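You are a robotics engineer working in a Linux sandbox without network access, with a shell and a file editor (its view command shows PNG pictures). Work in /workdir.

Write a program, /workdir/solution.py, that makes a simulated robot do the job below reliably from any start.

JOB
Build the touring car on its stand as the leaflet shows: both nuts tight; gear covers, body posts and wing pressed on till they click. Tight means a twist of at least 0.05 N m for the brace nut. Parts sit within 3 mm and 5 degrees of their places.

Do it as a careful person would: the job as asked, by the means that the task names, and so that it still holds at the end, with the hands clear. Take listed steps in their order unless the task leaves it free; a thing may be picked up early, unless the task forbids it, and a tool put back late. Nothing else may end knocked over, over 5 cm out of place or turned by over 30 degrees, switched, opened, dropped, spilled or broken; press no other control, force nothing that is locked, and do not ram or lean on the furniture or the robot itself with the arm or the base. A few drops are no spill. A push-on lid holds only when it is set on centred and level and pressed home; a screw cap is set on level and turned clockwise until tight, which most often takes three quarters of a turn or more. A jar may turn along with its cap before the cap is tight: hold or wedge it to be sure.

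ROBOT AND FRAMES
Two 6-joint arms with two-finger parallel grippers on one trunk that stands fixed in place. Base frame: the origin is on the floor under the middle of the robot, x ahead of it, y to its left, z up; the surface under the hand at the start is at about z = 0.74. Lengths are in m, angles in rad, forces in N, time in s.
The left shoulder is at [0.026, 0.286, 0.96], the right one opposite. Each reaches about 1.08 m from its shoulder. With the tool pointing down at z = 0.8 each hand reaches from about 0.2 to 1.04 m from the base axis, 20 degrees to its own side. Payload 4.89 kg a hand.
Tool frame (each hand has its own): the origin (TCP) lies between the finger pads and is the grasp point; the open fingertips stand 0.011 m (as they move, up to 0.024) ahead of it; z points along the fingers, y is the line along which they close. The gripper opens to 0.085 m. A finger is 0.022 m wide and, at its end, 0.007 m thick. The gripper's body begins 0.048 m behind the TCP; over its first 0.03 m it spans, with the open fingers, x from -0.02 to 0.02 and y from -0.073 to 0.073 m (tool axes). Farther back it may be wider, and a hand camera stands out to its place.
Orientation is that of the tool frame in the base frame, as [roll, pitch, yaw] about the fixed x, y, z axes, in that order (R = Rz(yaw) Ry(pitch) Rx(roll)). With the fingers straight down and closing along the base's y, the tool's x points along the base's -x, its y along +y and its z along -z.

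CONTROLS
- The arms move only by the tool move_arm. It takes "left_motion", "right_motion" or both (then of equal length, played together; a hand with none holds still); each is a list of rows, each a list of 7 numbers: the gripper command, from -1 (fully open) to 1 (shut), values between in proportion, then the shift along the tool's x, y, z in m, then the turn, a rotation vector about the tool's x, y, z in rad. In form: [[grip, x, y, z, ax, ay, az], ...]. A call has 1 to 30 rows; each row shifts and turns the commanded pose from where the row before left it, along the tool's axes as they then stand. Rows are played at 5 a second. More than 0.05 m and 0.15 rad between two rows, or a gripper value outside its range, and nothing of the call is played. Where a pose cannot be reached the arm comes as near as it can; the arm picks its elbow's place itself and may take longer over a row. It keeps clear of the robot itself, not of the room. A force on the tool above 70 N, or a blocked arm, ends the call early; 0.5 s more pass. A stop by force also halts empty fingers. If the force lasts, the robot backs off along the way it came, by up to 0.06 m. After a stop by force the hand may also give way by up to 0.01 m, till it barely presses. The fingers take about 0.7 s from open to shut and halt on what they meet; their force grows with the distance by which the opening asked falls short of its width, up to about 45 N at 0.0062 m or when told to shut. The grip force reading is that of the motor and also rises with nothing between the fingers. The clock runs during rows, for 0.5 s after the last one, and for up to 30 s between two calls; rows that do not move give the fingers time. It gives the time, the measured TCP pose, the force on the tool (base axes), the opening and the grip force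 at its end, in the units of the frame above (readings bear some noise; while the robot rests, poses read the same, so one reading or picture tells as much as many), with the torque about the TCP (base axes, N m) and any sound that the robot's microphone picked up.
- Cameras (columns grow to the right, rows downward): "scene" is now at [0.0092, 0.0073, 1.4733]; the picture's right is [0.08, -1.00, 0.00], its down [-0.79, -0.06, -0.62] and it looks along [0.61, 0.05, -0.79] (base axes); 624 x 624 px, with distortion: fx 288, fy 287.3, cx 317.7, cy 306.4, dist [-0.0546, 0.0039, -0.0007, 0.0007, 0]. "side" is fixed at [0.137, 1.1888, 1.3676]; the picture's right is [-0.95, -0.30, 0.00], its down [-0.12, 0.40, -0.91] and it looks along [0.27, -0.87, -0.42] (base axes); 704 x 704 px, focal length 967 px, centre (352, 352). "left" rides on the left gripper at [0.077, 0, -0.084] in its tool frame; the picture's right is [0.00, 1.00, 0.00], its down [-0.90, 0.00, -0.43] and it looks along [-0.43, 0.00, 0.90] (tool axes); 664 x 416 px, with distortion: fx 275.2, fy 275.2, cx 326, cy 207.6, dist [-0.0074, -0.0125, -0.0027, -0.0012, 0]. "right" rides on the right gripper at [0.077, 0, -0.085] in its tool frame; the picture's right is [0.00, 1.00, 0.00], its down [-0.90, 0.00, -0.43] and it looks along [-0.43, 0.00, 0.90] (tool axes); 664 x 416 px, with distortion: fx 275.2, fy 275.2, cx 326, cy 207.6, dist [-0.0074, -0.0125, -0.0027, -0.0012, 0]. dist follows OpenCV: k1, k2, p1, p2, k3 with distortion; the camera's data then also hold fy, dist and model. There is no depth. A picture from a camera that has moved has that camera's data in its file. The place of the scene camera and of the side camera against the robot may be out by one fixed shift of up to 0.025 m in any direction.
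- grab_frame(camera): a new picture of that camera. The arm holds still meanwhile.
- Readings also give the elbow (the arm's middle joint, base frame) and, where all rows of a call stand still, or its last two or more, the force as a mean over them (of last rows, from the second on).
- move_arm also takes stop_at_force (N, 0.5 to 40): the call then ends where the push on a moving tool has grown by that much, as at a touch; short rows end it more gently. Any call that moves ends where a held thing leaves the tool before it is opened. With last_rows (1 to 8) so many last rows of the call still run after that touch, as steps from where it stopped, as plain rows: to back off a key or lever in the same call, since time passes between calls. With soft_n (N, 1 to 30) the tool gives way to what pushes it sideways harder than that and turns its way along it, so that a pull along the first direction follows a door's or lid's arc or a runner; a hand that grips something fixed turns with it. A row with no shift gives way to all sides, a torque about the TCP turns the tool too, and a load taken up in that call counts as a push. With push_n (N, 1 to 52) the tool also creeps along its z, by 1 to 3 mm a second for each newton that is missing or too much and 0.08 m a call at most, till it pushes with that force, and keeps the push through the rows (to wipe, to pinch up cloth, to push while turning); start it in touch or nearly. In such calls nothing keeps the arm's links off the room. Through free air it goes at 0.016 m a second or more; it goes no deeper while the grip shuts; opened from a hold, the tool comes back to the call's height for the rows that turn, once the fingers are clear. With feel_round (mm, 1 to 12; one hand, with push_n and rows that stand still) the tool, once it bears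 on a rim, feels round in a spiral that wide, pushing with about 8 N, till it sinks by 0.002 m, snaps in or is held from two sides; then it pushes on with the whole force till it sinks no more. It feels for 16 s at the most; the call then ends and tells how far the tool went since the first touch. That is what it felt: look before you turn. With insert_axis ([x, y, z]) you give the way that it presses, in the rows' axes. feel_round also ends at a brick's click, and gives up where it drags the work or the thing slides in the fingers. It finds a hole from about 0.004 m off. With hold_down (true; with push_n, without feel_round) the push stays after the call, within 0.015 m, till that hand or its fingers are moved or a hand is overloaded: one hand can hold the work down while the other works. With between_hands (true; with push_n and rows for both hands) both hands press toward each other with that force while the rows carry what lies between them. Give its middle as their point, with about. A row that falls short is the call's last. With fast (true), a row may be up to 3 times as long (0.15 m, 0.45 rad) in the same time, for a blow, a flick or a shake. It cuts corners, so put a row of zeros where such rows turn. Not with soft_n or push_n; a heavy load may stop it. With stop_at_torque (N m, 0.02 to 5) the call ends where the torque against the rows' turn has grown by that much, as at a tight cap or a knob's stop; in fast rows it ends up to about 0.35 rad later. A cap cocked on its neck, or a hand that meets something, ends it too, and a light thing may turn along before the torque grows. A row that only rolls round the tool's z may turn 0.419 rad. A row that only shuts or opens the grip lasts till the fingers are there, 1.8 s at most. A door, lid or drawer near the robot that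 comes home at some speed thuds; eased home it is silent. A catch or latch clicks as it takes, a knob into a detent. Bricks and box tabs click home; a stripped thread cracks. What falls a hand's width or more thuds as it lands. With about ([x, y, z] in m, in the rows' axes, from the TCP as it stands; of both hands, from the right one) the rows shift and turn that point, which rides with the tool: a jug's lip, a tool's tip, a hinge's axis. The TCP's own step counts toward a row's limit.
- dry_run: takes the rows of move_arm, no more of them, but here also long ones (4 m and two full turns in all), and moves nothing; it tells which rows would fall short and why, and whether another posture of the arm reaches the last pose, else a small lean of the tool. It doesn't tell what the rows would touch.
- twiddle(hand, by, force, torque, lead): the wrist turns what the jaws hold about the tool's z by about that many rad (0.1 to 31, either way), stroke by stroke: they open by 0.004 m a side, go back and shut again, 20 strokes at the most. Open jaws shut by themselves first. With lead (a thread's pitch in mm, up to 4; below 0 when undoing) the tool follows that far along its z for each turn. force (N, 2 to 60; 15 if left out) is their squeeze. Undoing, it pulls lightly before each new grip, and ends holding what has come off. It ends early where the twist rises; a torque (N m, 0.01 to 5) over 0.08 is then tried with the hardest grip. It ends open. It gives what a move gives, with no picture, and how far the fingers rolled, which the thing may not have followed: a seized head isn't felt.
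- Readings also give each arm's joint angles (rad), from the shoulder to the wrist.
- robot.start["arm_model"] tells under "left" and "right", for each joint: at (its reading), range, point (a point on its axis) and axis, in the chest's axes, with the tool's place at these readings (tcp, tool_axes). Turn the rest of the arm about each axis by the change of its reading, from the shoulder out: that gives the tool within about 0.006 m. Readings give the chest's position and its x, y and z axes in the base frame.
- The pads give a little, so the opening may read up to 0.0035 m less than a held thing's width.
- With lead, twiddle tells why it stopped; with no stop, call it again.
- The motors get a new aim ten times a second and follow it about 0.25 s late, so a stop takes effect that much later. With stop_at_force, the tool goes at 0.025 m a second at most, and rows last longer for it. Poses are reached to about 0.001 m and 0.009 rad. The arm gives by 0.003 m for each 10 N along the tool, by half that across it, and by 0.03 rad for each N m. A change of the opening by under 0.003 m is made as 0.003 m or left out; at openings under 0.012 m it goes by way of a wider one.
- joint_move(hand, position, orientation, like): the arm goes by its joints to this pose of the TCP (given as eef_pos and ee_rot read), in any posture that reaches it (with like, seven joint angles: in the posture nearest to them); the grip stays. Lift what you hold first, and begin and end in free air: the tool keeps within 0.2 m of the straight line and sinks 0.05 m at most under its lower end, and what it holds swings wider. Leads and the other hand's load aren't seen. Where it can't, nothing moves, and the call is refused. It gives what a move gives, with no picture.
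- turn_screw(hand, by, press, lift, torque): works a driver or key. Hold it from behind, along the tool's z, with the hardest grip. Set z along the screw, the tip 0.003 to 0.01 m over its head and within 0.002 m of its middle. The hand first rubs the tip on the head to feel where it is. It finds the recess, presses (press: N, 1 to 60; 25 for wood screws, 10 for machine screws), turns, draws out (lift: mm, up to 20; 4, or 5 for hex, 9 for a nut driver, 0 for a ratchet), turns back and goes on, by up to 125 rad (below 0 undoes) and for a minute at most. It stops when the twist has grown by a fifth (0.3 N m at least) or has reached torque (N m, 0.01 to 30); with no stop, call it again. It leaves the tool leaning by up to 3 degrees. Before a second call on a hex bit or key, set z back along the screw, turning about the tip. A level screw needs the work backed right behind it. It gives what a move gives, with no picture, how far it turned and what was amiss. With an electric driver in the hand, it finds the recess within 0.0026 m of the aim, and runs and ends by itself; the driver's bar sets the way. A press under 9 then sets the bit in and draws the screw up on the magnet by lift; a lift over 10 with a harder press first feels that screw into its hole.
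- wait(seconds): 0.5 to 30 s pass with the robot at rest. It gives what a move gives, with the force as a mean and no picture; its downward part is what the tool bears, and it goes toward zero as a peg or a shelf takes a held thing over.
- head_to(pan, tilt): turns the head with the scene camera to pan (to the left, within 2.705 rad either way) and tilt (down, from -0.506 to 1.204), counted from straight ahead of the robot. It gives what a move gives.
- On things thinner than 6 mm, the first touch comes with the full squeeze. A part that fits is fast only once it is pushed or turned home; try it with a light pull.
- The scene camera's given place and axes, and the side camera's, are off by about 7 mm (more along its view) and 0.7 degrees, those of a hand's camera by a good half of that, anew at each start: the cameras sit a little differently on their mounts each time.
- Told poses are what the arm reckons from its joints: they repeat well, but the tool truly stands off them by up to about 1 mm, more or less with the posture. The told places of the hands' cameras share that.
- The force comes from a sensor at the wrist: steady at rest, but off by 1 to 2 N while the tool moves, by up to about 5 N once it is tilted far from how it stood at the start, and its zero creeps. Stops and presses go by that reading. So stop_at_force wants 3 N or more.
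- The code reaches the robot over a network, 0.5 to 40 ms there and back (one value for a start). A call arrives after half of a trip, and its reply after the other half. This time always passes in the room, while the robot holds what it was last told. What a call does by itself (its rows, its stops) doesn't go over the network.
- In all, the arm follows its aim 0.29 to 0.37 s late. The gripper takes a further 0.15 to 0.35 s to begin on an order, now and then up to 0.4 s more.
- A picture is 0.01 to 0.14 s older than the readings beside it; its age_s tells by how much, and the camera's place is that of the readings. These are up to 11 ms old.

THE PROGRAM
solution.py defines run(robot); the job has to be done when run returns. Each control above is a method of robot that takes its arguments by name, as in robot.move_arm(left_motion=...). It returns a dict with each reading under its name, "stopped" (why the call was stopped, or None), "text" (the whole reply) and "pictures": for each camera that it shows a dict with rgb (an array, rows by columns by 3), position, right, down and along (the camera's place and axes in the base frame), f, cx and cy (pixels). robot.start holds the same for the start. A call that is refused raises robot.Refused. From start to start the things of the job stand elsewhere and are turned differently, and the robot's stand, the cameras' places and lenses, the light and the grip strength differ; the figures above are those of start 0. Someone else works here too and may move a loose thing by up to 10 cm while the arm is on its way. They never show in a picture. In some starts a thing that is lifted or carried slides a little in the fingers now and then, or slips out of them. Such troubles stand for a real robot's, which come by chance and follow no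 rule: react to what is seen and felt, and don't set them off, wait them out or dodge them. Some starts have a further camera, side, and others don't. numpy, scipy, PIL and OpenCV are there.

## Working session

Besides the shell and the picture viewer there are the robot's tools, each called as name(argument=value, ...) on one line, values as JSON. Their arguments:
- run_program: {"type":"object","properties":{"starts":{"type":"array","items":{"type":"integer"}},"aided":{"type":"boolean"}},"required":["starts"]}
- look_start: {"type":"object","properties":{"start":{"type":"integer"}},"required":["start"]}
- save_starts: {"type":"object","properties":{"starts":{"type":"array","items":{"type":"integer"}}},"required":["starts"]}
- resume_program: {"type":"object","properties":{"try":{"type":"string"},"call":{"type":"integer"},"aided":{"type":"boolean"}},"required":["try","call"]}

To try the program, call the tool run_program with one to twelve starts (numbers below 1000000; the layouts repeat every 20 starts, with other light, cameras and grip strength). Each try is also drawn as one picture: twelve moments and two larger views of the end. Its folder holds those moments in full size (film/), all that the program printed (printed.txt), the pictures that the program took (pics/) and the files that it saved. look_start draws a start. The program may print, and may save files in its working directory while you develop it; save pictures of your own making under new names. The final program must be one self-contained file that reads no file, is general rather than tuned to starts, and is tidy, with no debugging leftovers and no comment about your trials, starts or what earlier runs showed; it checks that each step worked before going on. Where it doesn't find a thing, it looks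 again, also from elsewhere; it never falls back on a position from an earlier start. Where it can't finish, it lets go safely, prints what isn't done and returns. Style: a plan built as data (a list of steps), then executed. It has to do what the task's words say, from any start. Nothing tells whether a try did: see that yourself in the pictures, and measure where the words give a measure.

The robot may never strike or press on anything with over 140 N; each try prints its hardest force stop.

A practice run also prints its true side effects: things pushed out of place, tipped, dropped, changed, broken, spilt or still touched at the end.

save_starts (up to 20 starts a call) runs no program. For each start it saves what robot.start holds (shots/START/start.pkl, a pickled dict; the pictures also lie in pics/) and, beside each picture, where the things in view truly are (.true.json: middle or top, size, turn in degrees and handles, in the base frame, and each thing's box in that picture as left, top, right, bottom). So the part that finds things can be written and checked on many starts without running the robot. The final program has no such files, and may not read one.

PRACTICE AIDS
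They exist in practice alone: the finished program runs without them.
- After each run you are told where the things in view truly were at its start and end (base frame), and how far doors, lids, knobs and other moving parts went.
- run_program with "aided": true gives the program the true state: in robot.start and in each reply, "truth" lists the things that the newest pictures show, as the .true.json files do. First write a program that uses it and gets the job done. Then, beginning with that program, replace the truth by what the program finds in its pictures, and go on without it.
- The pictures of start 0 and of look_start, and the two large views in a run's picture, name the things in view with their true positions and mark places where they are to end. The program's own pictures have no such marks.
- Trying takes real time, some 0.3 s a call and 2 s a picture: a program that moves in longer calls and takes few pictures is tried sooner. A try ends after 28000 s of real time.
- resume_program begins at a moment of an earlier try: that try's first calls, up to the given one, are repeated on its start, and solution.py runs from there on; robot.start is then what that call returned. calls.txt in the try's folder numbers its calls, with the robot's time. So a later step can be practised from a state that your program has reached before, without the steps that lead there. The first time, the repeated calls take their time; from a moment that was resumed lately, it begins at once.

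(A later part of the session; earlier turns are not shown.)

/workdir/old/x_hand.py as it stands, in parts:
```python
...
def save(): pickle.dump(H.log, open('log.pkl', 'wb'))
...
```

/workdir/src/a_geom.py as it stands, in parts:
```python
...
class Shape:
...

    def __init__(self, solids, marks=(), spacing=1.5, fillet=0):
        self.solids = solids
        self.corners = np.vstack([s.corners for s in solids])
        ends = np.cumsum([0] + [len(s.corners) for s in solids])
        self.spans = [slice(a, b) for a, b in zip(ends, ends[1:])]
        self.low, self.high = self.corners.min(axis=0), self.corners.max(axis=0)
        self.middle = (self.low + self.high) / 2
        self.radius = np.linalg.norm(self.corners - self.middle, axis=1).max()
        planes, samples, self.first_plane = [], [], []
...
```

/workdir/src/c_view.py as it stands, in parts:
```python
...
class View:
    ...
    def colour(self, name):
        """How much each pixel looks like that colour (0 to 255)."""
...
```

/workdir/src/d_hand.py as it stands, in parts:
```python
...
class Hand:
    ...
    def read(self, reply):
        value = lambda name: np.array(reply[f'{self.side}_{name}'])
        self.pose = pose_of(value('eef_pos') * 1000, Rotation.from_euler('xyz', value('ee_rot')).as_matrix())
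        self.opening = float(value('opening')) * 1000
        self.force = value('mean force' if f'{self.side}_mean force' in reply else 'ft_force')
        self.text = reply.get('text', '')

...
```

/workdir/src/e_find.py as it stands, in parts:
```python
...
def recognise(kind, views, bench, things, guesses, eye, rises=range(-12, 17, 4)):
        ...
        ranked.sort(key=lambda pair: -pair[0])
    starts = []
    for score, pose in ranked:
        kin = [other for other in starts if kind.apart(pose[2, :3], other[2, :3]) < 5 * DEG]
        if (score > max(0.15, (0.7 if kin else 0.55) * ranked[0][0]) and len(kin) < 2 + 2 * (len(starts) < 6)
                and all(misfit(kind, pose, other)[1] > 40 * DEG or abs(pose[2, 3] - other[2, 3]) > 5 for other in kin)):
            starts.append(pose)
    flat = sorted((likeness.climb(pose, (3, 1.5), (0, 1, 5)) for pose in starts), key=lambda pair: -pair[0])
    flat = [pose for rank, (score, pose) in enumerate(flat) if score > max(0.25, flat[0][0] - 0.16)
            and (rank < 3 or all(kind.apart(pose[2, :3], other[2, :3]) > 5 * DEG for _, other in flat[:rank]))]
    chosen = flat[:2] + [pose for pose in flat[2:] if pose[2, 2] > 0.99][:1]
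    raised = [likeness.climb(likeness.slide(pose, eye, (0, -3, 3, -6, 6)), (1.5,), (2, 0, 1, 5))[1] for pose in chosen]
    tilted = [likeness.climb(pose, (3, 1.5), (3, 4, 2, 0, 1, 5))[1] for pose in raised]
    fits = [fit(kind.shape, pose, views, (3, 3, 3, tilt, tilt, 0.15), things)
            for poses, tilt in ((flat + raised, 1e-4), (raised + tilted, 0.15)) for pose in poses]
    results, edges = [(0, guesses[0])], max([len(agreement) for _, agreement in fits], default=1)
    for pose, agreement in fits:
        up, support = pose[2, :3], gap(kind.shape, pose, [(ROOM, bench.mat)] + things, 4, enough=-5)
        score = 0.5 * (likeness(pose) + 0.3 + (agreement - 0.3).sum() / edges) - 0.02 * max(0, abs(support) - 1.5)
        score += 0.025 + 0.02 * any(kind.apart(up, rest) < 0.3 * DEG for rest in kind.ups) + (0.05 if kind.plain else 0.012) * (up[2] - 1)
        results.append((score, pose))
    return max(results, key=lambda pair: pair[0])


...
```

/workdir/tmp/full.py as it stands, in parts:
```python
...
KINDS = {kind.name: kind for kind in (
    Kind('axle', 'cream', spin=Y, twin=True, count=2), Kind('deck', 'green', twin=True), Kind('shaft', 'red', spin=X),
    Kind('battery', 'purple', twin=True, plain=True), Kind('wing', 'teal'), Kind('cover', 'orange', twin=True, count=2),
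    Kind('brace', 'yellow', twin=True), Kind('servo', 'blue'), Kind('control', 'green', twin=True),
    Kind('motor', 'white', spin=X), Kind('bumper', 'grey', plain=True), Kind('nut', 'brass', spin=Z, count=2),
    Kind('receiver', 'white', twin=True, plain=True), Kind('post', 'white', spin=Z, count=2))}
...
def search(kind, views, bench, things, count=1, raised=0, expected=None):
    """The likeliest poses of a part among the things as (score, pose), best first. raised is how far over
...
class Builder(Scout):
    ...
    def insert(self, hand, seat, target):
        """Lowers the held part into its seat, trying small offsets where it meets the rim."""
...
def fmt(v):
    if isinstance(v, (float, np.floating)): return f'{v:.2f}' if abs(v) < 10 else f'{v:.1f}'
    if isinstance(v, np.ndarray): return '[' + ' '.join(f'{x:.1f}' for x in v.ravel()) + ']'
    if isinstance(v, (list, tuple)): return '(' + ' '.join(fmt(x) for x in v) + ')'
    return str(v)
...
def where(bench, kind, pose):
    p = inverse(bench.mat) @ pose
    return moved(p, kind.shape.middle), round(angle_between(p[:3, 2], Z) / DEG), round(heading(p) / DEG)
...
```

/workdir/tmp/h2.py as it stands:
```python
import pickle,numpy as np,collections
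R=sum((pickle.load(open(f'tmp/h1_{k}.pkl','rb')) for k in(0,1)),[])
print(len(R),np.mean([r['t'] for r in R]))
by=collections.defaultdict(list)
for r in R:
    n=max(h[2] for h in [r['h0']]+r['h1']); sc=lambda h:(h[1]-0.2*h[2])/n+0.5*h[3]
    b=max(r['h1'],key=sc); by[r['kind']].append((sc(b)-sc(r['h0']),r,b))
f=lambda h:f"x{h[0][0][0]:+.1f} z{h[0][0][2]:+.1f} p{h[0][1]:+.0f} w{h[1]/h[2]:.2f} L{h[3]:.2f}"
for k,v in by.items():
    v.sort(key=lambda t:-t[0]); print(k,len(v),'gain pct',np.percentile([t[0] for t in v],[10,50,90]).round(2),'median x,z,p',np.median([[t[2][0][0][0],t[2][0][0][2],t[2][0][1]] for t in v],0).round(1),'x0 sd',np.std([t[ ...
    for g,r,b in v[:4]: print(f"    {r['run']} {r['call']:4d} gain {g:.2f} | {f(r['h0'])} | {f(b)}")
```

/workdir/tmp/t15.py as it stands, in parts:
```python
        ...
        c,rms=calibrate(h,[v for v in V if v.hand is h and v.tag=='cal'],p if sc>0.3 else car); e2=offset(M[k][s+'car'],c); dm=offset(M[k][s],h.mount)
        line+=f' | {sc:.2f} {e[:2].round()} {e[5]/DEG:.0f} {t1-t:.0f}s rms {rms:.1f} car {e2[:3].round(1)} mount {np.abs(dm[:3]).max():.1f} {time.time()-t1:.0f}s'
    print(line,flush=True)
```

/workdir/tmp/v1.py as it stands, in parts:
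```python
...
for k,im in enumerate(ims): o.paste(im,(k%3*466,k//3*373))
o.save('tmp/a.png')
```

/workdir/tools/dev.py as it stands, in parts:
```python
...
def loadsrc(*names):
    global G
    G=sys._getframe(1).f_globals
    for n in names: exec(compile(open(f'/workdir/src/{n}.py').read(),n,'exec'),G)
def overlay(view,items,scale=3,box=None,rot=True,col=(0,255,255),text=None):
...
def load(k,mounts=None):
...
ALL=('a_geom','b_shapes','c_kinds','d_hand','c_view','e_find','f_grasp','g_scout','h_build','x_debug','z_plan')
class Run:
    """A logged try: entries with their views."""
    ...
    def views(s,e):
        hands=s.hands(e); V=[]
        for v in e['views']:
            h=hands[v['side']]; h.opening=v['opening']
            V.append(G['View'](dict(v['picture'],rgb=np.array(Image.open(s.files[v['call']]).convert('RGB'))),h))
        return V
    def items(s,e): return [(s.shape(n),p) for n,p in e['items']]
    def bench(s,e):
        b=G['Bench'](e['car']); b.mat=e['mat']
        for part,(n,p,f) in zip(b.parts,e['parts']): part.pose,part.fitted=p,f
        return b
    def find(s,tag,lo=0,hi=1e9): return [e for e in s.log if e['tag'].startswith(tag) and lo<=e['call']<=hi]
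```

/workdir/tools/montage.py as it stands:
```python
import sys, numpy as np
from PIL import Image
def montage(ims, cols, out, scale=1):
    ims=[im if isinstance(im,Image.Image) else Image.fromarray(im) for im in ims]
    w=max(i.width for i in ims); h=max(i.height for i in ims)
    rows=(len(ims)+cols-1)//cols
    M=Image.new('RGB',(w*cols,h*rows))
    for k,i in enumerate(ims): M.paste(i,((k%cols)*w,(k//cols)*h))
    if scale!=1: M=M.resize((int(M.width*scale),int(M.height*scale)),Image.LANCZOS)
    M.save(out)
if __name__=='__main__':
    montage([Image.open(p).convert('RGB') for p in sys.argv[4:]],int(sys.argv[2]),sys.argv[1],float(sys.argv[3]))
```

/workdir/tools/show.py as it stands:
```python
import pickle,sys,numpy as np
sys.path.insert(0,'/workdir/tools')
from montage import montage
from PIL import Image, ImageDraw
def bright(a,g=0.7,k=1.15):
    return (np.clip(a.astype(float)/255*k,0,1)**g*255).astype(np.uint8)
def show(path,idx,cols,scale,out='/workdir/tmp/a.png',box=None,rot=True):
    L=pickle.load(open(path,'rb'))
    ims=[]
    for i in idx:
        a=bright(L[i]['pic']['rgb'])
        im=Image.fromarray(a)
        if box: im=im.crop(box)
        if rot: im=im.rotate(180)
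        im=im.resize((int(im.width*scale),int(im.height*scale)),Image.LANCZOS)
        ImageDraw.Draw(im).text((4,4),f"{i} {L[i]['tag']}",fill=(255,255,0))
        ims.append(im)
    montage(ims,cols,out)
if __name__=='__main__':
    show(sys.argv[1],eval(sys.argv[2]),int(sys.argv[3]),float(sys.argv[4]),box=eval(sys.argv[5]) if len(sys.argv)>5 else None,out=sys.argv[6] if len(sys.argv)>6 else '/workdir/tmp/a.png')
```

```bash
cd /workdir && python - <<'E'
import re
p='src/a_geom.py'; s=open(p).read()
s=s.replace("def __init__(self, solids, marks=(), spacing=1.5, fillet=0):","def __init__(self, solids, marks=(), spacing=1.5, fillet=0.45):")
open(p,'w').write(s)
E
cat tmp/f1.py | head -40; (OMP_NUM_THREADS=1 python tmp/h1.py 0 & OMP_NUM_THREADS=1 python tmp/h1.py 1; wait); python tmp/h2.py
```

```text
import sys; sys.path.insert(0,'/workdir/tools')
from dev import *
loadsrc(*ALL)
import glob,collections
def episodes(names):
    out=collections.defaultdict(list)
    for r in sorted(glob.glob('runs/016_start*'))+['runs/013_start4']:
        R=Run(r.split('/')[1])
        for k,e in enumerate(R.log[:-1]):
            if e['tag'].startswith('locate') and e['tag'].split()[1] in names and R.log[k+1]['tag'].startswith('grasp') and k+2<len(R.log) and R.log[k+2]['tag'].startswith('load'):
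                if r[-3:]=='113' and e['call']<120: continue
                n=e['tag'].split()[1]; p=R.items(e)[0][1]; V=R.views(e); g=R.views(R.log[k+1]); b=R.bench(e)
                things=[(s,q) for s,q in b.things() if not (s is SHAPES[n] and np.linalg.norm(q[:3,3]-p[:3,3])<25)]
                l=R.log[k+2]; lv=R.views(l)[0]
                out[n].append(dict(pose=p,views=V+g*(g[0].hand.side==V[0].hand.side),things=things,load=(lv,R.items(l)[1][1]),name=(r[-3:],e['call']),level=b.level(moved(p,SHAPES[n].middle))))
    return out
def setf(sh,r):
    c=np.einsum('ij,ij->i',sh.normals_a,sh.normals_b); inset=(np.sqrt(2/(1+c.clip(-0.3)))-1)*sh.normals_b.any(1)
    sh.traces=sh.points-r*inset[:,None]*unit(sh.normals_a+sh.normals_b)
if __name__=='__main__':
  for n in list(KINDS)[int(sys.argv[1])::2]:
    E=episodes([n])[n][:10]; sh=SHAPES[n]; line=f'{n:9s}{len(E):2d} '
    for r in (0,0.6,1.2,1.8,2.6):
        setf(sh,r); a=[];d=[];h=[]
        for ep in E:
            p,w=fit(sh,ep['pose'],ep['views'],(3,3,3,.05,.05,.05),ep['things']); a.append(w.mean())
            v,nom=ep['load']; tool=v.hand.pose
            q,w=fit(sh,nom,[v],(2,.1,2,1e-3,0.005,1e-3),axes=tool[:3,:3],reaches=(5,4,3,2,1.5,1.5)); d.append([*slid(KINDS[n],tool,nom,q)[0][[0,2]],w.mean()])
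        line+=f'| r{r} {np.mean(a):.3f} hand {np.median(d,0)[0]:+.1f} {np.median(d,0)[1]:+.1f} {np.mean(d,0)[2]:.2f} '
    print(line,flush=True)
246 0.9776417734177132
battery 24 gain pct [0.03 0.09 0.25] median x,z,p [-0.6  0.8 -0.2] x0 sd 0.57 w0 [0.06 0.4 ]
    113  148 gain 0.27 | x+0.5 z+0.0 p+0 w0.37 L0.95 | x-0.4 z+1.7 p-2 w0.63 L0.96
    113   70 gain 0.27 | x+0.1 z+0.0 p+0 w0.06 L0.48 | x-10.3 z+2.5 p+17 w0.28 L0.59
    100   73 gain 0.26 | x+0.2 z+0.0 p-0 w0.31 L0.85 | x-1.3 z+5.2 p+2 w0.56 L0.87
    107   74 gain 0.21 | x-0.1 z+0.0 p+0 w0.42 L0.88 | x-0.6 z+1.4 p-1 w0.63 L0.89
brace 22 gain pct [0.01 0.04 0.1 ] median x,z,p [ 0.2 -0.9 -0. ] x0 sd 0.38 w0 [0.29 0.47]
    113  177 gain 0.12 | x-0.7 z-0.0 p+0 w0.40 L0.67 | x-0.9 z-1.6 p+1 w0.52 L0.66
    rt4  127 gain 0.11 | x+0.9 z+0.0 p-0 w0.31 L0.69 | x+2.1 z-7.7 p-4 w0.47 L0.65
    100  103 gain 0.10 | x+0.9 z+0.0 p-0 w0.41 L0.69 | x+2.0 z-1.9 p+3 w0.52 L0.68
    112  101 gain 0.09 | x-0.1 z-0.0 p-0 w0.35 L0.69 | x+0.2 z-0.8 p-0 w0.44 L0.69
nut 34 gain pct [-0.02  0.06  0.13] median x,z,p [-0.7  0.2 -0.2] x0 sd 0.46 w0 [0.24 0.47]
    100  158 gain 0.19 | x+0.1 z-0.0 p-0 w0.44 L0.79 | x+1.5 z+1.1 p+17 w0.63 L0.81
    119  149 gain 0.13 | x-0.4 z-0.0 p-0 w0.30 L0.83 | x+0.0 z-1.2 p-6 w0.44 L0.82
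    100  186 gain 0.13 | x-0.8 z-0.0 p-0 w0.59 L0.84 | x-0.1 z-1.3 p-4 w0.72 L0.84
    100  161 gain 0.13 | x+0.4 z+0.0 p-0 w0.43 L0.84 | x+0.2 z+4.0 p+17 w0.56 L0.83
control 12 gain pct [-0.05  0.02  0.05] median x,z,p [ 1.1 -1.1  5.7] x0 sd 0.23 w0 [0.34 0.45]
    rt4  220 gain 0.05 | x+0.2 z-0.0 p+0 w0.38 L0.81 | x+1.1 z-2.4 p+10 w0.46 L0.77
    107  198 gain 0.05 | x-0.2 z+0.0 p-0 w0.40 L0.88 | x-0.9 z-0.9 p-33 w0.43 L0.87
    112  186 gain 0.03 | x+0.1 z-0.0 p-0 w0.52 L0.77 | x+0.9 z-1.7 p-1 w0.57 L0.76
    101  202 gain 0.03 | x+0.4 z-0.0 p+0 w0.56 L0.70 | x+1.1 z-1.2 p+1 w0.60 L0.70
servo 14 gain pct [0.01 0.08 0.15] median x,z,p [-1.2  1.2  4.9] x0 sd 0.3 w0 [0.23 0.36]
    119  238 gain 0.20 | x+0.2 z-0.0 p-0 w0.31 L0.78 | x+2.4 z-4.5 p-1 w0.53 L0.74
    119  241 gain 0.17 | x-0.1 z-0.0 p+0 w0.23 L0.83 | x+4.8 z-4.2 p+8 w0.45 L0.75
    101  259 gain 0.12 | x+0.1 z-0.0 p+0 w0.32 L0.83 | x+1.9 z-2.4 p-1 w0.47 L0.81
    107  222 gain 0.11 | x-0.3 z-0.0 p+0 w0.37 L0.82 | x-5.7 z+6.9 p+11 w0.46 L0.84
receiver 14 gain pct [0.04 0.12 0.23] median x,z,p [-0.9 -0.3 -0.7] x0 sd 0.48 w0 [0.16 0.44]
    119  262 gain 0.24 | x-0.2 z-0.0 p-0 w0.16 L0.47 | x+2.0 z-3.2 p+5 w0.44 L0.46
    107  246 gain 0.23 | x-0.3 z-0.0 p-0 w0.38 L0.90 | x+4.8 z-6.7 p+8 w0.69 L0.87
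    101  285 gain 0.23 | x-0.6 z-0.0 p-0 w0.43 L0.89 | x+3.1 z-5.5 p+15 w0.65 L0.85
    rt4  290 gain 0.23 | x+0.0 z+0.0 p+0 w0.25 L0.39 | x+1.5 z+4.0 p+25 w0.55 L0.23
motor 12 gain pct [-0.03  0.03  0.08] median x,z,p [-1.4  1.6  1.1] x0 sd 0.35 w0 [0.3  0.42]
    107  276 gain 0.11 | x-0.1 z-0.0 p+0 w0.30 L0.76 | x-2.6 z+2.4 p-25 w0.41 L0.76
    107  273 gain 0.08 | x-0.8 z-0.0 p+0 w0.36 L0.82 | x-1.8 z+1.9 p+22 w0.42 L0.86
    112  277 gain 0.06 | x+0.4 z+0.0 p+0 w0.41 L0.73 | x-0.2 z+1.3 p-11 w0.46 L0.75
    rt4  323 gain 0.06 | x-0.1 z+0.0 p+0 w0.43 L0.71 | x-1.2 z+0.5 p+14 w0.49 L0.71
axle 24 gain pct [0.04 0.1  0.13] median x,z,p [-3.   5.3 -0.3] x0 sd 0.22 w0 [0.17 0.26]
    119  347 gain 0.15 | x+0.1 z+0.0 p+0 w0.17 L0.67 | x-2.9 z+5.4 p+0 w0.32 L0.67
    112  359 gain 0.13 | x-0.5 z+0.0 p-0 w0.24 L0.69 | x-3.8 z+6.6 p-0 w0.35 L0.72
    101  365 gain 0.13 | x-0.6 z-0.0 p-0 w0.30 L0.66 | x-3.3 z+4.3 p+0 w0.41 L0.66
    107  326 gain 0.12 | x-0.0 z-0.0 p+0 w0.24 L0.67 | x-2.8 z+8.4 p-0 w0.34 L0.70
shaft 14 gain pct [0.02 0.05 0.1 ] median x,z,p [-0.6  3.3  0.2] x0 sd 0.23 w0 [0.32 0.41]
    112  417 gain 0.13 | x+0.1 z+0.0 p-0 w0.48 L0.60 | x-0.8 z+7.0 p+3 w0.59 L0.63
    107  354 gain 0.10 | x-0.0 z+0.0 p-0 w0.32 L0.68 | x-0.8 z+6.2 p+0 w0.40 L0.71
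    rt4  415 gain 0.10 | x-0.3 z+0.0 p-0 w0.35 L0.67 | x+0.1 z+6.8 p+3 w0.43 L0.69
    116  366 gain 0.07 | x-0.4 z-0.0 p-0 w0.38 L0.65 | x-0.8 z+3.7 p+0 w0.44 L0.67
cover 27 gain pct [0.06 0.16 0.25] median x,z,p [-0.4 -0.  -0.9] x0 sd 0.44 w0 [0.27 0.48]
    rt4  447 gain 0.33 | x-0.3 z-0.0 p-0 w0.31 L0.91 | x-2.6 z+6.9 p-22 w0.70 L0.90
    116  422 gain 0.26 | x-0.6 z+0.0 p+0 w0.48 L0.89 | x-1.4 z+1.4 p-2 w0.73 L0.90
    119  434 gain 0.25 | x+0.3 z-0.0 p-0 w0.27 L0.90 | x+2.7 z-3.4 p+2 w0.55 L0.87
    101  508 gain 0.25 | x+0.3 z+0.0 p-0 w0.35 L0.90 | x-0.7 z+1.4 p-4 w0.60 L0.89
deck 17 gain pct [-0.    0.07  0.19] median x,z,p [ 0.4 -1.2 -0.5] x0 sd 0.25 w0 [0.2  0.45]
    rt4  663 gain 0.22 | x-0.3 z-0.0 p+0 w0.46 L0.67 | x-1.2 z+0.5 p+3 w0.70 L0.66
    rt4  721 gain 0.20 | x+0.4 z+0.0 p-0 w0.20 L0.58 | x-0.9 z+2.6 p-4 w0.39 L0.60
    rt4  592 gain 0.18 | x+0.2 z+0.0 p-0 w0.32 L0.66 | x+4.8 z-5.3 p+2 w0.53 L0.62
    116  469 gain 0.10 | x-0.1 z-0.0 p+0 w0.52 L0.66 | x-0.2 z-1.2 p-0 w0.63 L0.66
post 21 gain pct [0.01 0.1  0.19] median x,z,p [ 1.5 -0.2  2.4] x0 sd 0.55 w0 [0.24 0.42]
    112  548 gain 0.24 | x-0.1 z-0.0 p-0 w0.42 L0.50 | x-3.7 z+7.9 p+15 w0.56 L0.55
    rt4  777 gain 0.20 | x+0.5 z+0.0 p+0 w0.41 L0.19 | x+2.3 z-1.3 p+17 w0.55 L0.18
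    107  513 gain 0.19 | x+0.2 z+0.0 p+0 w0.48 L0.23 | x+2.1 z-1.5 p+17 w0.60 L0.22
    107  627 gain 0.19 | x-0.5 z-0.0 p-0 w0.29 L0.38 | x+4.8 z+5.2 p-32 w0.40 L0.64
wing 5 gain pct [0.03 0.05 0.16] median x,z,p [ 1.1 -0.1  0. ] x0 sd 0.74 w0 [0.39 0.54]
    rt4  989 gain 0.21 | x-0.4 z-0.0 p-0 w0.39 L0.92 | x+1.4 z-0.4 p+0 w0.59 L0.93
    107  677 gain 0.09 | x-0.6 z-0.0 p+0 w0.54 L0.93 | x-0.4 z-0.6 p+1 w0.63 L0.92
    107  674 gain 0.05 | x-0.4 z+0.0 p+0 w0.65 L0.91 | x-0.4 z-0.1 p+0 w0.70 L0.91
    rt4  963 gain 0.04 | x+1.0 z+0.0 p-0 w0.54 L0.93 | x+1.1 z+0.1 p-0 w0.58 L0.93
bumper 6 gain pct [0.03 0.05 0.06] median x,z,p [-1.4  6.  -7.2] x0 sd 0.38 w0 [0.16 0.21]
    rt4 1066 gain 0.06 | x+0.5 z-0.0 p-0 w0.16 L0.79 | x+1.5 z-0.8 p-1 w0.23 L0.79
    112  301 gain 0.06 | x+0.8 z+0.0 p-0 w0.22 L0.60 | x-3.0 z+7.3 p-13 w0.26 L0.63
    112  306 gain 0.05 | x+1.2 z+0.0 p-0 w0.21 L0.56 | x-1.7 z+5.4 p-8 w0.24 L0.59
    107  722 gain 0.04 | x+0.6 z-0.0 p-0 w0.24 L0.69 | x-3.0 z+8.3 p-8 w0.27 L0.73
```

```bash
cd /workdir && (OMP_NUM_THREADS=1 python tmp/t6.py "range(0,20,2)" > tmp/o1.txt & OMP_NUM_THREADS=1 python tmp/t6.py "range(1,20,2)" > tmp/o2.txt; wait); sort -n tmp/o1.txt tmp/o2.txt; grep -n "nut" runs/016_start10[02]/notes.txt | cut -c6-170
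```

```text
0: axle .59 .56 52s
1: axle .59 .58 46s
2: axle .59 .57 41s
3: axle .62 .57 37s
4: axle .57 .56 38s
5: axle .59 .58 44s
6: axle .62 .60 41s
7: axle .58 .55 44s
8: axle .63 .62 39s
9: axle .62 .60 44s
10: axle .58 .56 35s
11: axle .60 .57 38s
12: axle .57 .56 cove .75 .65!!(e[-1  0  1] tilt167/14 yaw-180/-179) 32s
13: axle .54 .54 bump .73/.32 nut .70 .65!!(e[-1 -1 -1] tilt0/180 yaw5/173) 33s
14: axle .59 .57 moto .66/.34 34s
15: axle .58 .57 bump .86/.31 38s
16: axle .64 .59 bump .86/.36 36s
17: axle .57 .55/.27 brac .61!!(e[-1  0 -6] tilt0/6 yaw66/-114) bump .77/.30 38s
18: axle .57 .55 32s
19: axle .59 .57 33s
016_start100/notes.txt:17:  54   100   found nut 0.65 ([-338.3 -281.1 0.2] 89 -119) 0
016_start100/notes.txt:18:  54   100   found nut 0.62 ([414.4 35.7 -1.8] 0 111) 0
016_start100/notes.txt:46: 108   220 screw on the nut at (-32, -35, 45)
016_start100/notes.txt:47: 117   237   located nut 0.55 ([-339.3 -280.7 -0.9] 20 109) (1.48 1.88)
016_start100/notes.txt:54: 146   292   located nut 0.68 ([60.1 -216.1 7.8] 90 -93) (5.42 1.57)
016_start100/notes.txt:61: 174   343   located nut 0.71 ([55.1 -220.6 6.3] 0 -74) (0.81 0.00)
016_start100/notes.txt:80: 201   427 !! Stopped: the nut does not get tight. Not done: screw on the nut at (-32, -35, 45); screw on the nut at (60, -35, 45); fit the
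016_start102/notes.txt:17:  54   102   found nut 0.68 ([415.4 40.7 -1.5] 0 77) 0
016_start102/notes.txt:18:  54   102   found nut 0.61 ([-381.7 -183.4 0.7] 90 178) 0
016_start102/notes.txt:46: 107   221 screw on the nut at (-32, -35, 45)
016_start102/notes.txt:47: 114   234   located nut 0.59 ([-381.1 -182.7 -2.0] 0 106) (2.84 1.57)
016_start102/notes.txt:51: 121   247 !! Trying again: the fingers met something at the nut
016_start102/notes.txt:52: 129   262   located nut 0.59 ([-381.4 -182.1 1.5] 90 -62) (3.53 1.57)
016_start102/notes.txt:54: 130   265 !! Stopped: row 7 steps farther than a row can; nothing moved. Not done: screw on the nut at (-32, -35, 45); screw on the nut at
```

```bash
cd /workdir && cat > tmp/n1.py <<'E'
import sys; sys.path.insert(0,'/workdir/tools')
from dev import *
loadsrc(*ALL)
import glob
ims=[]
for r in sorted(glob.glob('runs/016_start*'))+['runs/013_start4']:
    R=Run(r.split('/')[1])
    for e in R.find('locate nut'):
        V=R.views(e); b=R.bench(e); p0,exp=R.items(e)[0][1],R.items(e)[1][1]; kind=KINDS['nut']
        things=[(s,q) for s,q in b.things() if not (s is kind.shape and np.linalg.norm(q[:3,3]-p0[:3,3])<25)]
        res=search(kind,V,b,things,expected=exp); sc,p=res[0]
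        print(r[-3:],e['call'],f'{sc:.2f}',fmt(where(b,kind,p)),'was',fmt(where(b,kind,p0)))
        if r[-3:] in('100','102','106'):
            for v in V: ims.append(overlay(v,[(kind.shape,p)],5,26,text=f"{r[-3:]} {e['call']}"))
n=5; W,H=ims[0].size; n=6; out=Image.new('RGB',(W*n,H*-(-len(ims)//n)))
for k,im in enumerate(ims): out.paste(im,(k%n*W,k//n*H))
out.save('tmp/a.png')
E
OMP_NUM_THREADS=1 python tmp/n1.py
```

```text
100 117 0.69 ([-338.2 -281.7 0.2] 90 -124) was ([-339.3 -280.7 -0.9] 20 109)
100 146 0.71 ([60.1 -216.1 8.0] 90 -93) was ([60.1 -216.1 7.8] 90 -93)
100 174 0.73 ([55.1 -220.6 6.4] 0 91) was ([55.1 -220.6 6.3] 0 -74)
101 132 0.73 ([-237.3 -257.1 -2.8] 0 128) was ([-237.3 -257.1 -2.9] 0 127)
101 164 0.73 ([417.4 -133.7 -2.1] 0 123) was ([417.4 -133.7 -2.3] 0 123)
102 114 0.64 ([-380.8 -182.6 -1.6] 0 107) was ([-381.1 -182.7 -2.0] 0 106)
102 129 0.63 ([-381.7 -182.6 -1.9] 0 105) was ([-381.4 -182.1 1.5] 90 -62)
106 115 0.72 ([372.9 6.9 -0.1] 21 149) was ([372.7 6.8 -0.1] 22 149)
107 125 0.73 ([-340.3 -46.1 6.8] 3 108) was ([-340.3 -46.2 6.5] 0 113)
107 156 0.57 ([332.3 -141.7 6.5] 0 90) was ([332.3 -141.7 6.4] 0 91)
109 151 0.75 ([-376.8 -19.6 -0.9] 3 103) was ([-376.8 -19.7 -1.0] 0 104)
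109 165 0.73 ([-376.9 -19.3 -1.1] 3 124) was ([-376.9 -19.4 -1.2] 0 127)
109 179 0.75 ([-376.8 -19.5 -1.1] 0 150) was ([-376.7 -19.5 -1.3] 0 149)
109 192 0.76 ([-376.7 -19.6 -0.7] 0 127) was ([-376.7 -19.6 -0.8] 0 127)
109 205 0.75 ([-376.8 -19.6 -0.2] 0 127) was ([-376.8 -19.6 -0.4] 0 127)
109 218 0.76 ([-376.9 -19.5 -0.7] 0 105) was ([-376.9 -19.6 -0.8] 0 104)
109 233 0.77 ([-376.8 -19.5 -0.9] 2 103) was ([-376.8 -19.7 -1.0] 0 102)
109 247 0.75 ([-376.7 -19.6 -0.7] 0 110) was ([-376.7 -19.6 -0.8] 0 110)
109 261 0.75 ([-376.7 -19.5 -0.9] 0 111) was ([-376.7 -19.5 -1.1] 0 126)
109 275 0.76 ([-376.8 -19.6 -0.8] 0 112) was ([-376.8 -19.6 -0.9] 0 112)
112 114 0.71 ([-353.3 1.7 5.4] 0 113) was ([-353.3 1.6 5.2] 0 114)
112 145 0.74 ([409.3 15.7 -1.4] 0 74) was ([409.3 15.6 -1.5] 0 73)
113 192 0.66 ([-401.1 38.1 -2.2] 180 -99) was ([-401.1 38.0 -2.1] 180 -99)
113 200 0.67 ([-401.3 38.4 -1.8] 180 -98) was ([-401.3 38.3 -1.9] 180 -98)
113 208 0.67 ([-401.2 38.1 -2.2] 180 -98) was ([-401.2 38.1 -2.1] 180 -98)
113 216 0.66 ([-401.1 38.2 -2.1] 180 -98) was ([-401.1 38.2 -2.0] 180 -99)
113 224 0.67 ([-401.1 38.2 -2.0] 180 -113) was ([-401.1 38.2 -2.1] 180 -113)
113 232 0.65 ([-401.3 38.5 -1.9] 180 -112) was ([-401.2 38.5 -2.0] 180 -112)
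113 240 0.65 ([-401.2 38.4 -2.2] 180 -91) was ([-401.2 38.2 -2.2] 180 -91)
113 248 0.68 ([-401.2 38.1 -1.5] 180 -83) was ([-401.2 38.1 -1.6] 180 -84)
113 256 0.66 ([-400.9 38.5 -1.9] 177 -90) was ([-401.0 38.2 -1.9] 180 -88)
113 264 0.65 ([-401.2 38.2 -1.9] 180 -83) was ([-401.3 38.1 -1.9] 180 -82)
116 116 0.69 ([-357.1 -148.4 6.1] 0 117) was ([-357.2 -148.4 5.9] 0 117)
116 146 0.79 ([375.1 -101.2 -1.9] 0 103) was ([375.1 -101.2 -2.0] 0 104)
116 159 0.72 ([419.6 -143.0 -1.4] 2 68) was ([419.5 -143.2 -1.5] 0 105)
116 164 0.76 ([419.6 -142.9 -1.4] 0 93) was ([419.6 -142.9 -1.5] 0 93)
119 113 0.66 ([-279.9 -255.8 -2.2] 0 102) was ([-279.9 -255.9 -2.3] 0 100)
119 139 0.65 ([41.2 -220.6 5.3] 0 75) was ([41.2 -220.7 5.1] 0 75)
119 169 0.75 ([418.0 -65.4 -2.1] 0 75) was ([418.1 -65.5 -2.2] 0 76)
rt4 142 0.70 ([-328.2 -129.3 7.9] 0 126) was ([-328.2 -129.3 7.6] 0 126)
rt4 174 0.60 ([314.6 -121.8 6.6] 0 103) was ([314.6 -121.9 6.4] 0 104)
```

View /workdir/tmp/a.png

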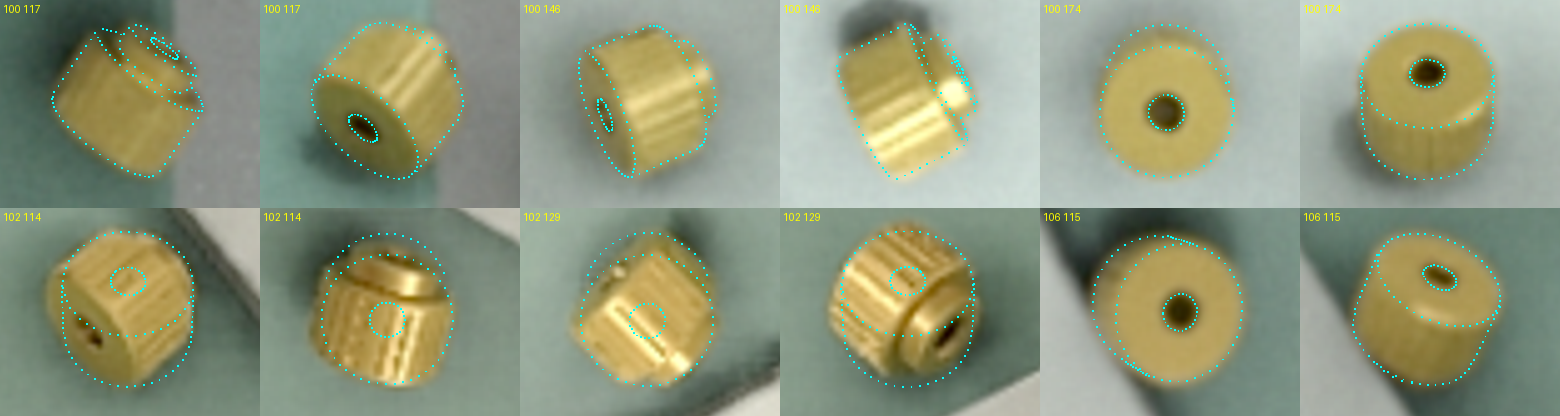

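```bash
cd /workdir && cat > tmp/n2.py <<'E'
import sys; sys.path.insert(0,'/workdir/tools')
from dev import *
loadsrc(*ALL)
src=open('src/e_find.py').read().replace("        results.append((score, pose))\n    return max","        results.append((score, pose)); print('   ',fmt((score,likeness(pose),agreement.mean(),len(agreement),support)),fmt(where(bench,kind,pose)))\n    return max").replace("    flat = [pose for rank","    print([(round(s,2),where(bench,kind,p)[1:]) for s,p in flat])\n    flat = [pose for rank")
exec(src)
R=Run(sys.argv[1]); 
for c in sys.argv[2:]:
    e=[e for e in R.log if e['call']==int(c)][0]; kind=KINDS[e['tag'].split()[1]]
    V=R.views(e); b=R.bench(e); p0,exp=R.items(e)[0][1],R.items(e)[1][1]
    things=[(s,q) for s,q in b.things() if not (s is kind.shape and np.linalg.norm(q[:3,3]-p0[:3,3])<25)]
    res=search(kind,V,b,things,expected=exp)
    ims=[Image.fromarray(v.colour(kind.key)).convert('RGB') for v in V]
E
OMP_NUM_THREADS=1 python tmp/n2.py 016_start102 114 129
```

```text
[(np.float64(0.84), (90, 170)), (np.float64(0.82), (0, 105)), (np.float64(0.82), (90, 151)), (np.float64(0.82), (90, -98)), (np.float64(0.82), (90, 98)), (np.float64(0.81), (45, 168)), (np.float64(0.81), (45, 136)), (np.float64(0.74), (180, -105))]
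    (0.62 0.83 0.35 263 -0.35) ([-381.6 -183.3 -0.4] 90 175)
    (0.64 0.81 0.41 214 -0.07) ([-380.8 -182.6 -1.6] 0 107)
    (0.60 0.82 0.31 268 -0.58) ([-381.3 -183.2 -0.6] 90 156)
    (0.61 0.80 0.35 250 -0.57) ([-381.4 -182.9 -0.5] 45 168)
    (0.58 0.82 0.34 293 2.54) ([-380.8 -182.0 1.0] 180 -106)
    (0.62 0.83 0.35 263 -0.35) ([-381.6 -183.3 -0.4] 90 175)
    (0.64 0.81 0.41 214 -0.07) ([-380.8 -182.6 -1.6] 0 107)
    (0.61 0.83 0.37 266 -0.27) ([-381.7 -183.4 -0.1] 87 -166)
    (0.63 0.82 0.43 214 -0.40) ([-381.3 -182.4 -1.5] 5 106)
    (0.61 0.84 0.36 264 -0.25) ([-381.6 -183.3 -0.2] 89 -14)
    (0.63 0.82 0.43 214 -0.44) ([-381.2 -182.4 -1.6] 5 121)
[(np.float64(0.84), (90, -60)), (np.float64(0.84), (90, -58)), (np.float64(0.81), (45, -34)), (np.float64(0.8), (90, 7)), (np.float64(0.8), (45, -147)), (np.float64(0.8), (90, 127)), (np.float64(0.79), (0, 105)), (np.float64(0.73), (180, -112))]
    (0.63 0.85 0.35 257 1.64) ([-381.3 -182.2 1.6] 90 -61)
    (0.63 0.84 0.36 256 1.63) ([-381.3 -182.2 1.6] 90 -61)
    (0.63 0.79 0.41 224 0.40) ([-383.2 -182.2 0.5] 45 -31)
    (0.63 0.80 0.40 214 -0.44) ([-381.7 -182.6 -1.9] 0 105)
    (0.58 0.78 0.37 299 2.50) ([-382.2 -182.9 1.0] 180 -113)
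    (0.62 0.84 0.35 256 1.79) ([-381.2 -182.2 1.8] 90 -61)
    (0.62 0.84 0.36 256 1.77) ([-381.3 -182.2 1.7] 90 -61)
    (0.63 0.80 0.40 214 -0.44) ([-381.7 -182.6 -1.9] 0 105)
    (0.61 0.84 0.36 261 1.49) ([-381.2 -182.2 1.6] 92 -74)
    (0.61 0.84 0.35 262 1.57) ([-381.2 -182.2 1.7] 91 -69)
    (0.60 0.79 0.38 234 -0.33) ([-381.5 -182.4 -1.4] 5 106)
    (0.61 0.85 0.37 266 1.09) ([-381.2 -182.1 1.6] 94 133)
    (0.61 0.85 0.35 258 1.52) ([-381.3 -182.2 1.6] 91 128)
    (0.61 0.79 0.40 240 0.15) ([-381.1 -182.4 -0.1] 19 109)
```

```bash
cd /workdir && grep -h "heard" runs/016_*/notes.txt runs/013*/notes.txt | sed 's/.*heard/heard/' | sort | uniq -c; grep -h "heard" runs/016_*/notes.txt | grep -v press | cut -c1-200; grep -h "!!" runs/016_*/notes.txt | cut -c12-110 | sort | uniq -c | sort -rn; python - <<'E'
import pickle,json
s=pickle.load(open('/workdir/shots/0/start.pkl','rb')) if __import__('os').path.exists('/workdir/shots/0/start.pkl') else None
import glob
f=glob.glob('/workdir/shots/*/pics/*left*.true.json')[0]; print(open(f).read()[:900])
print(s and s['arm_model']['left'])
E
```

```text
      4 heard: snap)
      6 heard: snap, snap)
      1 heard: thud) [0.1 0.3 0.6]
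 541  1401     left (heard: thud) [0.1 0.3 0.6]
     14 !! Trying again: the left hand met something on its way down
     11 !! Trying again: the fingers met something at the nut
     10 !! Trying again: the fingers can not get at the nut
      8 !! Trying again: the fingers met something at the post
      6 !! Trying again: the cover is not to be made out
      3 !! Trying again: the post is no longer where it was
      2 !! Trying again: the right hand met something on its way down
      2 !! Trying again: the right arm did not get where it was sent
      2 !! Trying again: the battery slipped out of the fingers
      2 !! The hands could not be taken clear: the left arm did not get where it was sent.
      2 !! Stopped: the post could not be fitted. Not done: fit the post at (-131, 0, 64.5); fit the post a
      2 !! Stopped: the nut does not get tight. Not done: screw on the nut at (-32, -35, 45); screw on the 
      2 !! Stopped: the nut could not be fitted. Not done: screw on the nut at (-32, -35, 45); screw on the
      1 !! Trying again: the nut is no longer where it was
      1 !! Trying again: the left arm did not get where it was sent
      1 !! Trying again: the cover is not in its seat
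      1 !! Trying again: the battery is no longer where it was
      1 !! The hands could not be taken clear: the left hand met something on its way down.
      1 !! The car is built.
      1 !! Stopped: the cover could not be fitted. Not done: fit the cover at (-100, 0, 46.75); fit the cov
      1 !! Stopped: row 7 steps farther than a row can; nothing moved. Not done: screw on the nut at (-32, 
      1 !! Stopped: row 24 steps farther than a row can; nothing moved. Not done: fit the post at (-131, 0,
{"time_s": 0.0, "things": [{"name": "drive battery", "centre": [0.615, 0.316, 0.757], "size": [0.072, 0.03, 0.019], "yaw": -10.0, "tilt": 0, "foot_top_z": [0.748, 0.767], "box": [375, 41, 420, 116]}, {"name": "battery brace", "centre": [0.619, 0.15, 0.754], "size": [0.108, 0.014, 0.012], "yaw": 177.0, "tilt": 0, "foot_top_z": [0.748, 0.76], "box": [243, 31, 262, 132]}, {"name": "receiver", "centre": [0.779, -0.083, 0.756], "size": [0.02, 0.026, 0.016], "yaw": 56.0, "tilt": 0, "foot_top_z": [0.748, 0.764], "box": [92, 198, 117, 222]}, {"name": "steering servo", "centre": [0.749, 0.016, 0.764], "size": [0.023, 0.032, 0.033], "yaw": -17.0, "tilt": 0, "foot_top_z": [0.748, 0.781], "box": [147, 182, 182, 206]}, {"name": "speed control", "centre": [0.616, 0.006, 0.758], "size": [0.03, 0.026, 0.02], "yaw": 30.0, "tilt": 0, "foot_top_z": [0.748, 0.768], "box": [106, 66, 151, 103]}, {"name": "dri
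{'at': [0.2515, 0.10385, 0.0, 1.67848, 1.7825, 1.57062, 0.25185], 'range': [[-2.96706, 2.96706], [-1.65806, 1.95477], [0.0, 0.0], [0.03491, 2.86234], [-1.15192, 4.76475], [-2.96706, 2.96706], [-3.05433, 3.05433]], 'point': [[0.06, 0.42, 0.0], [0.0257, 0.2863, 0.0], [0.0257, 0.2863, 0.0], [0.101, 0.4022, 0.4227], [0.4722, 0.3069, 0.3404], [0.4406, 0.1839, 0.3404], [0.5374, 0.159, 0.2404]], 'axis': [[0.0, 0.0, -1.0], [0.2488, 0.9686, 0.0], [0.0, 0.0, 0.0], [0.2488, 0.9686, 0.0], [-0.2488, -0.9686, 0.0], [0.9686, -0.2488, 0.0001], [-0.0001, 0.0001, 1.0]], 'slides': [False, False, False, False, False, False, False], 'tcp': [0.5375, 0.159, 0.0983], 'tool_axes': [[-1.0, -0.0004, -0.0001], [-0.0004, 1.0, -0.0001], [0.0001, -0.0001, -1.0]]}
```

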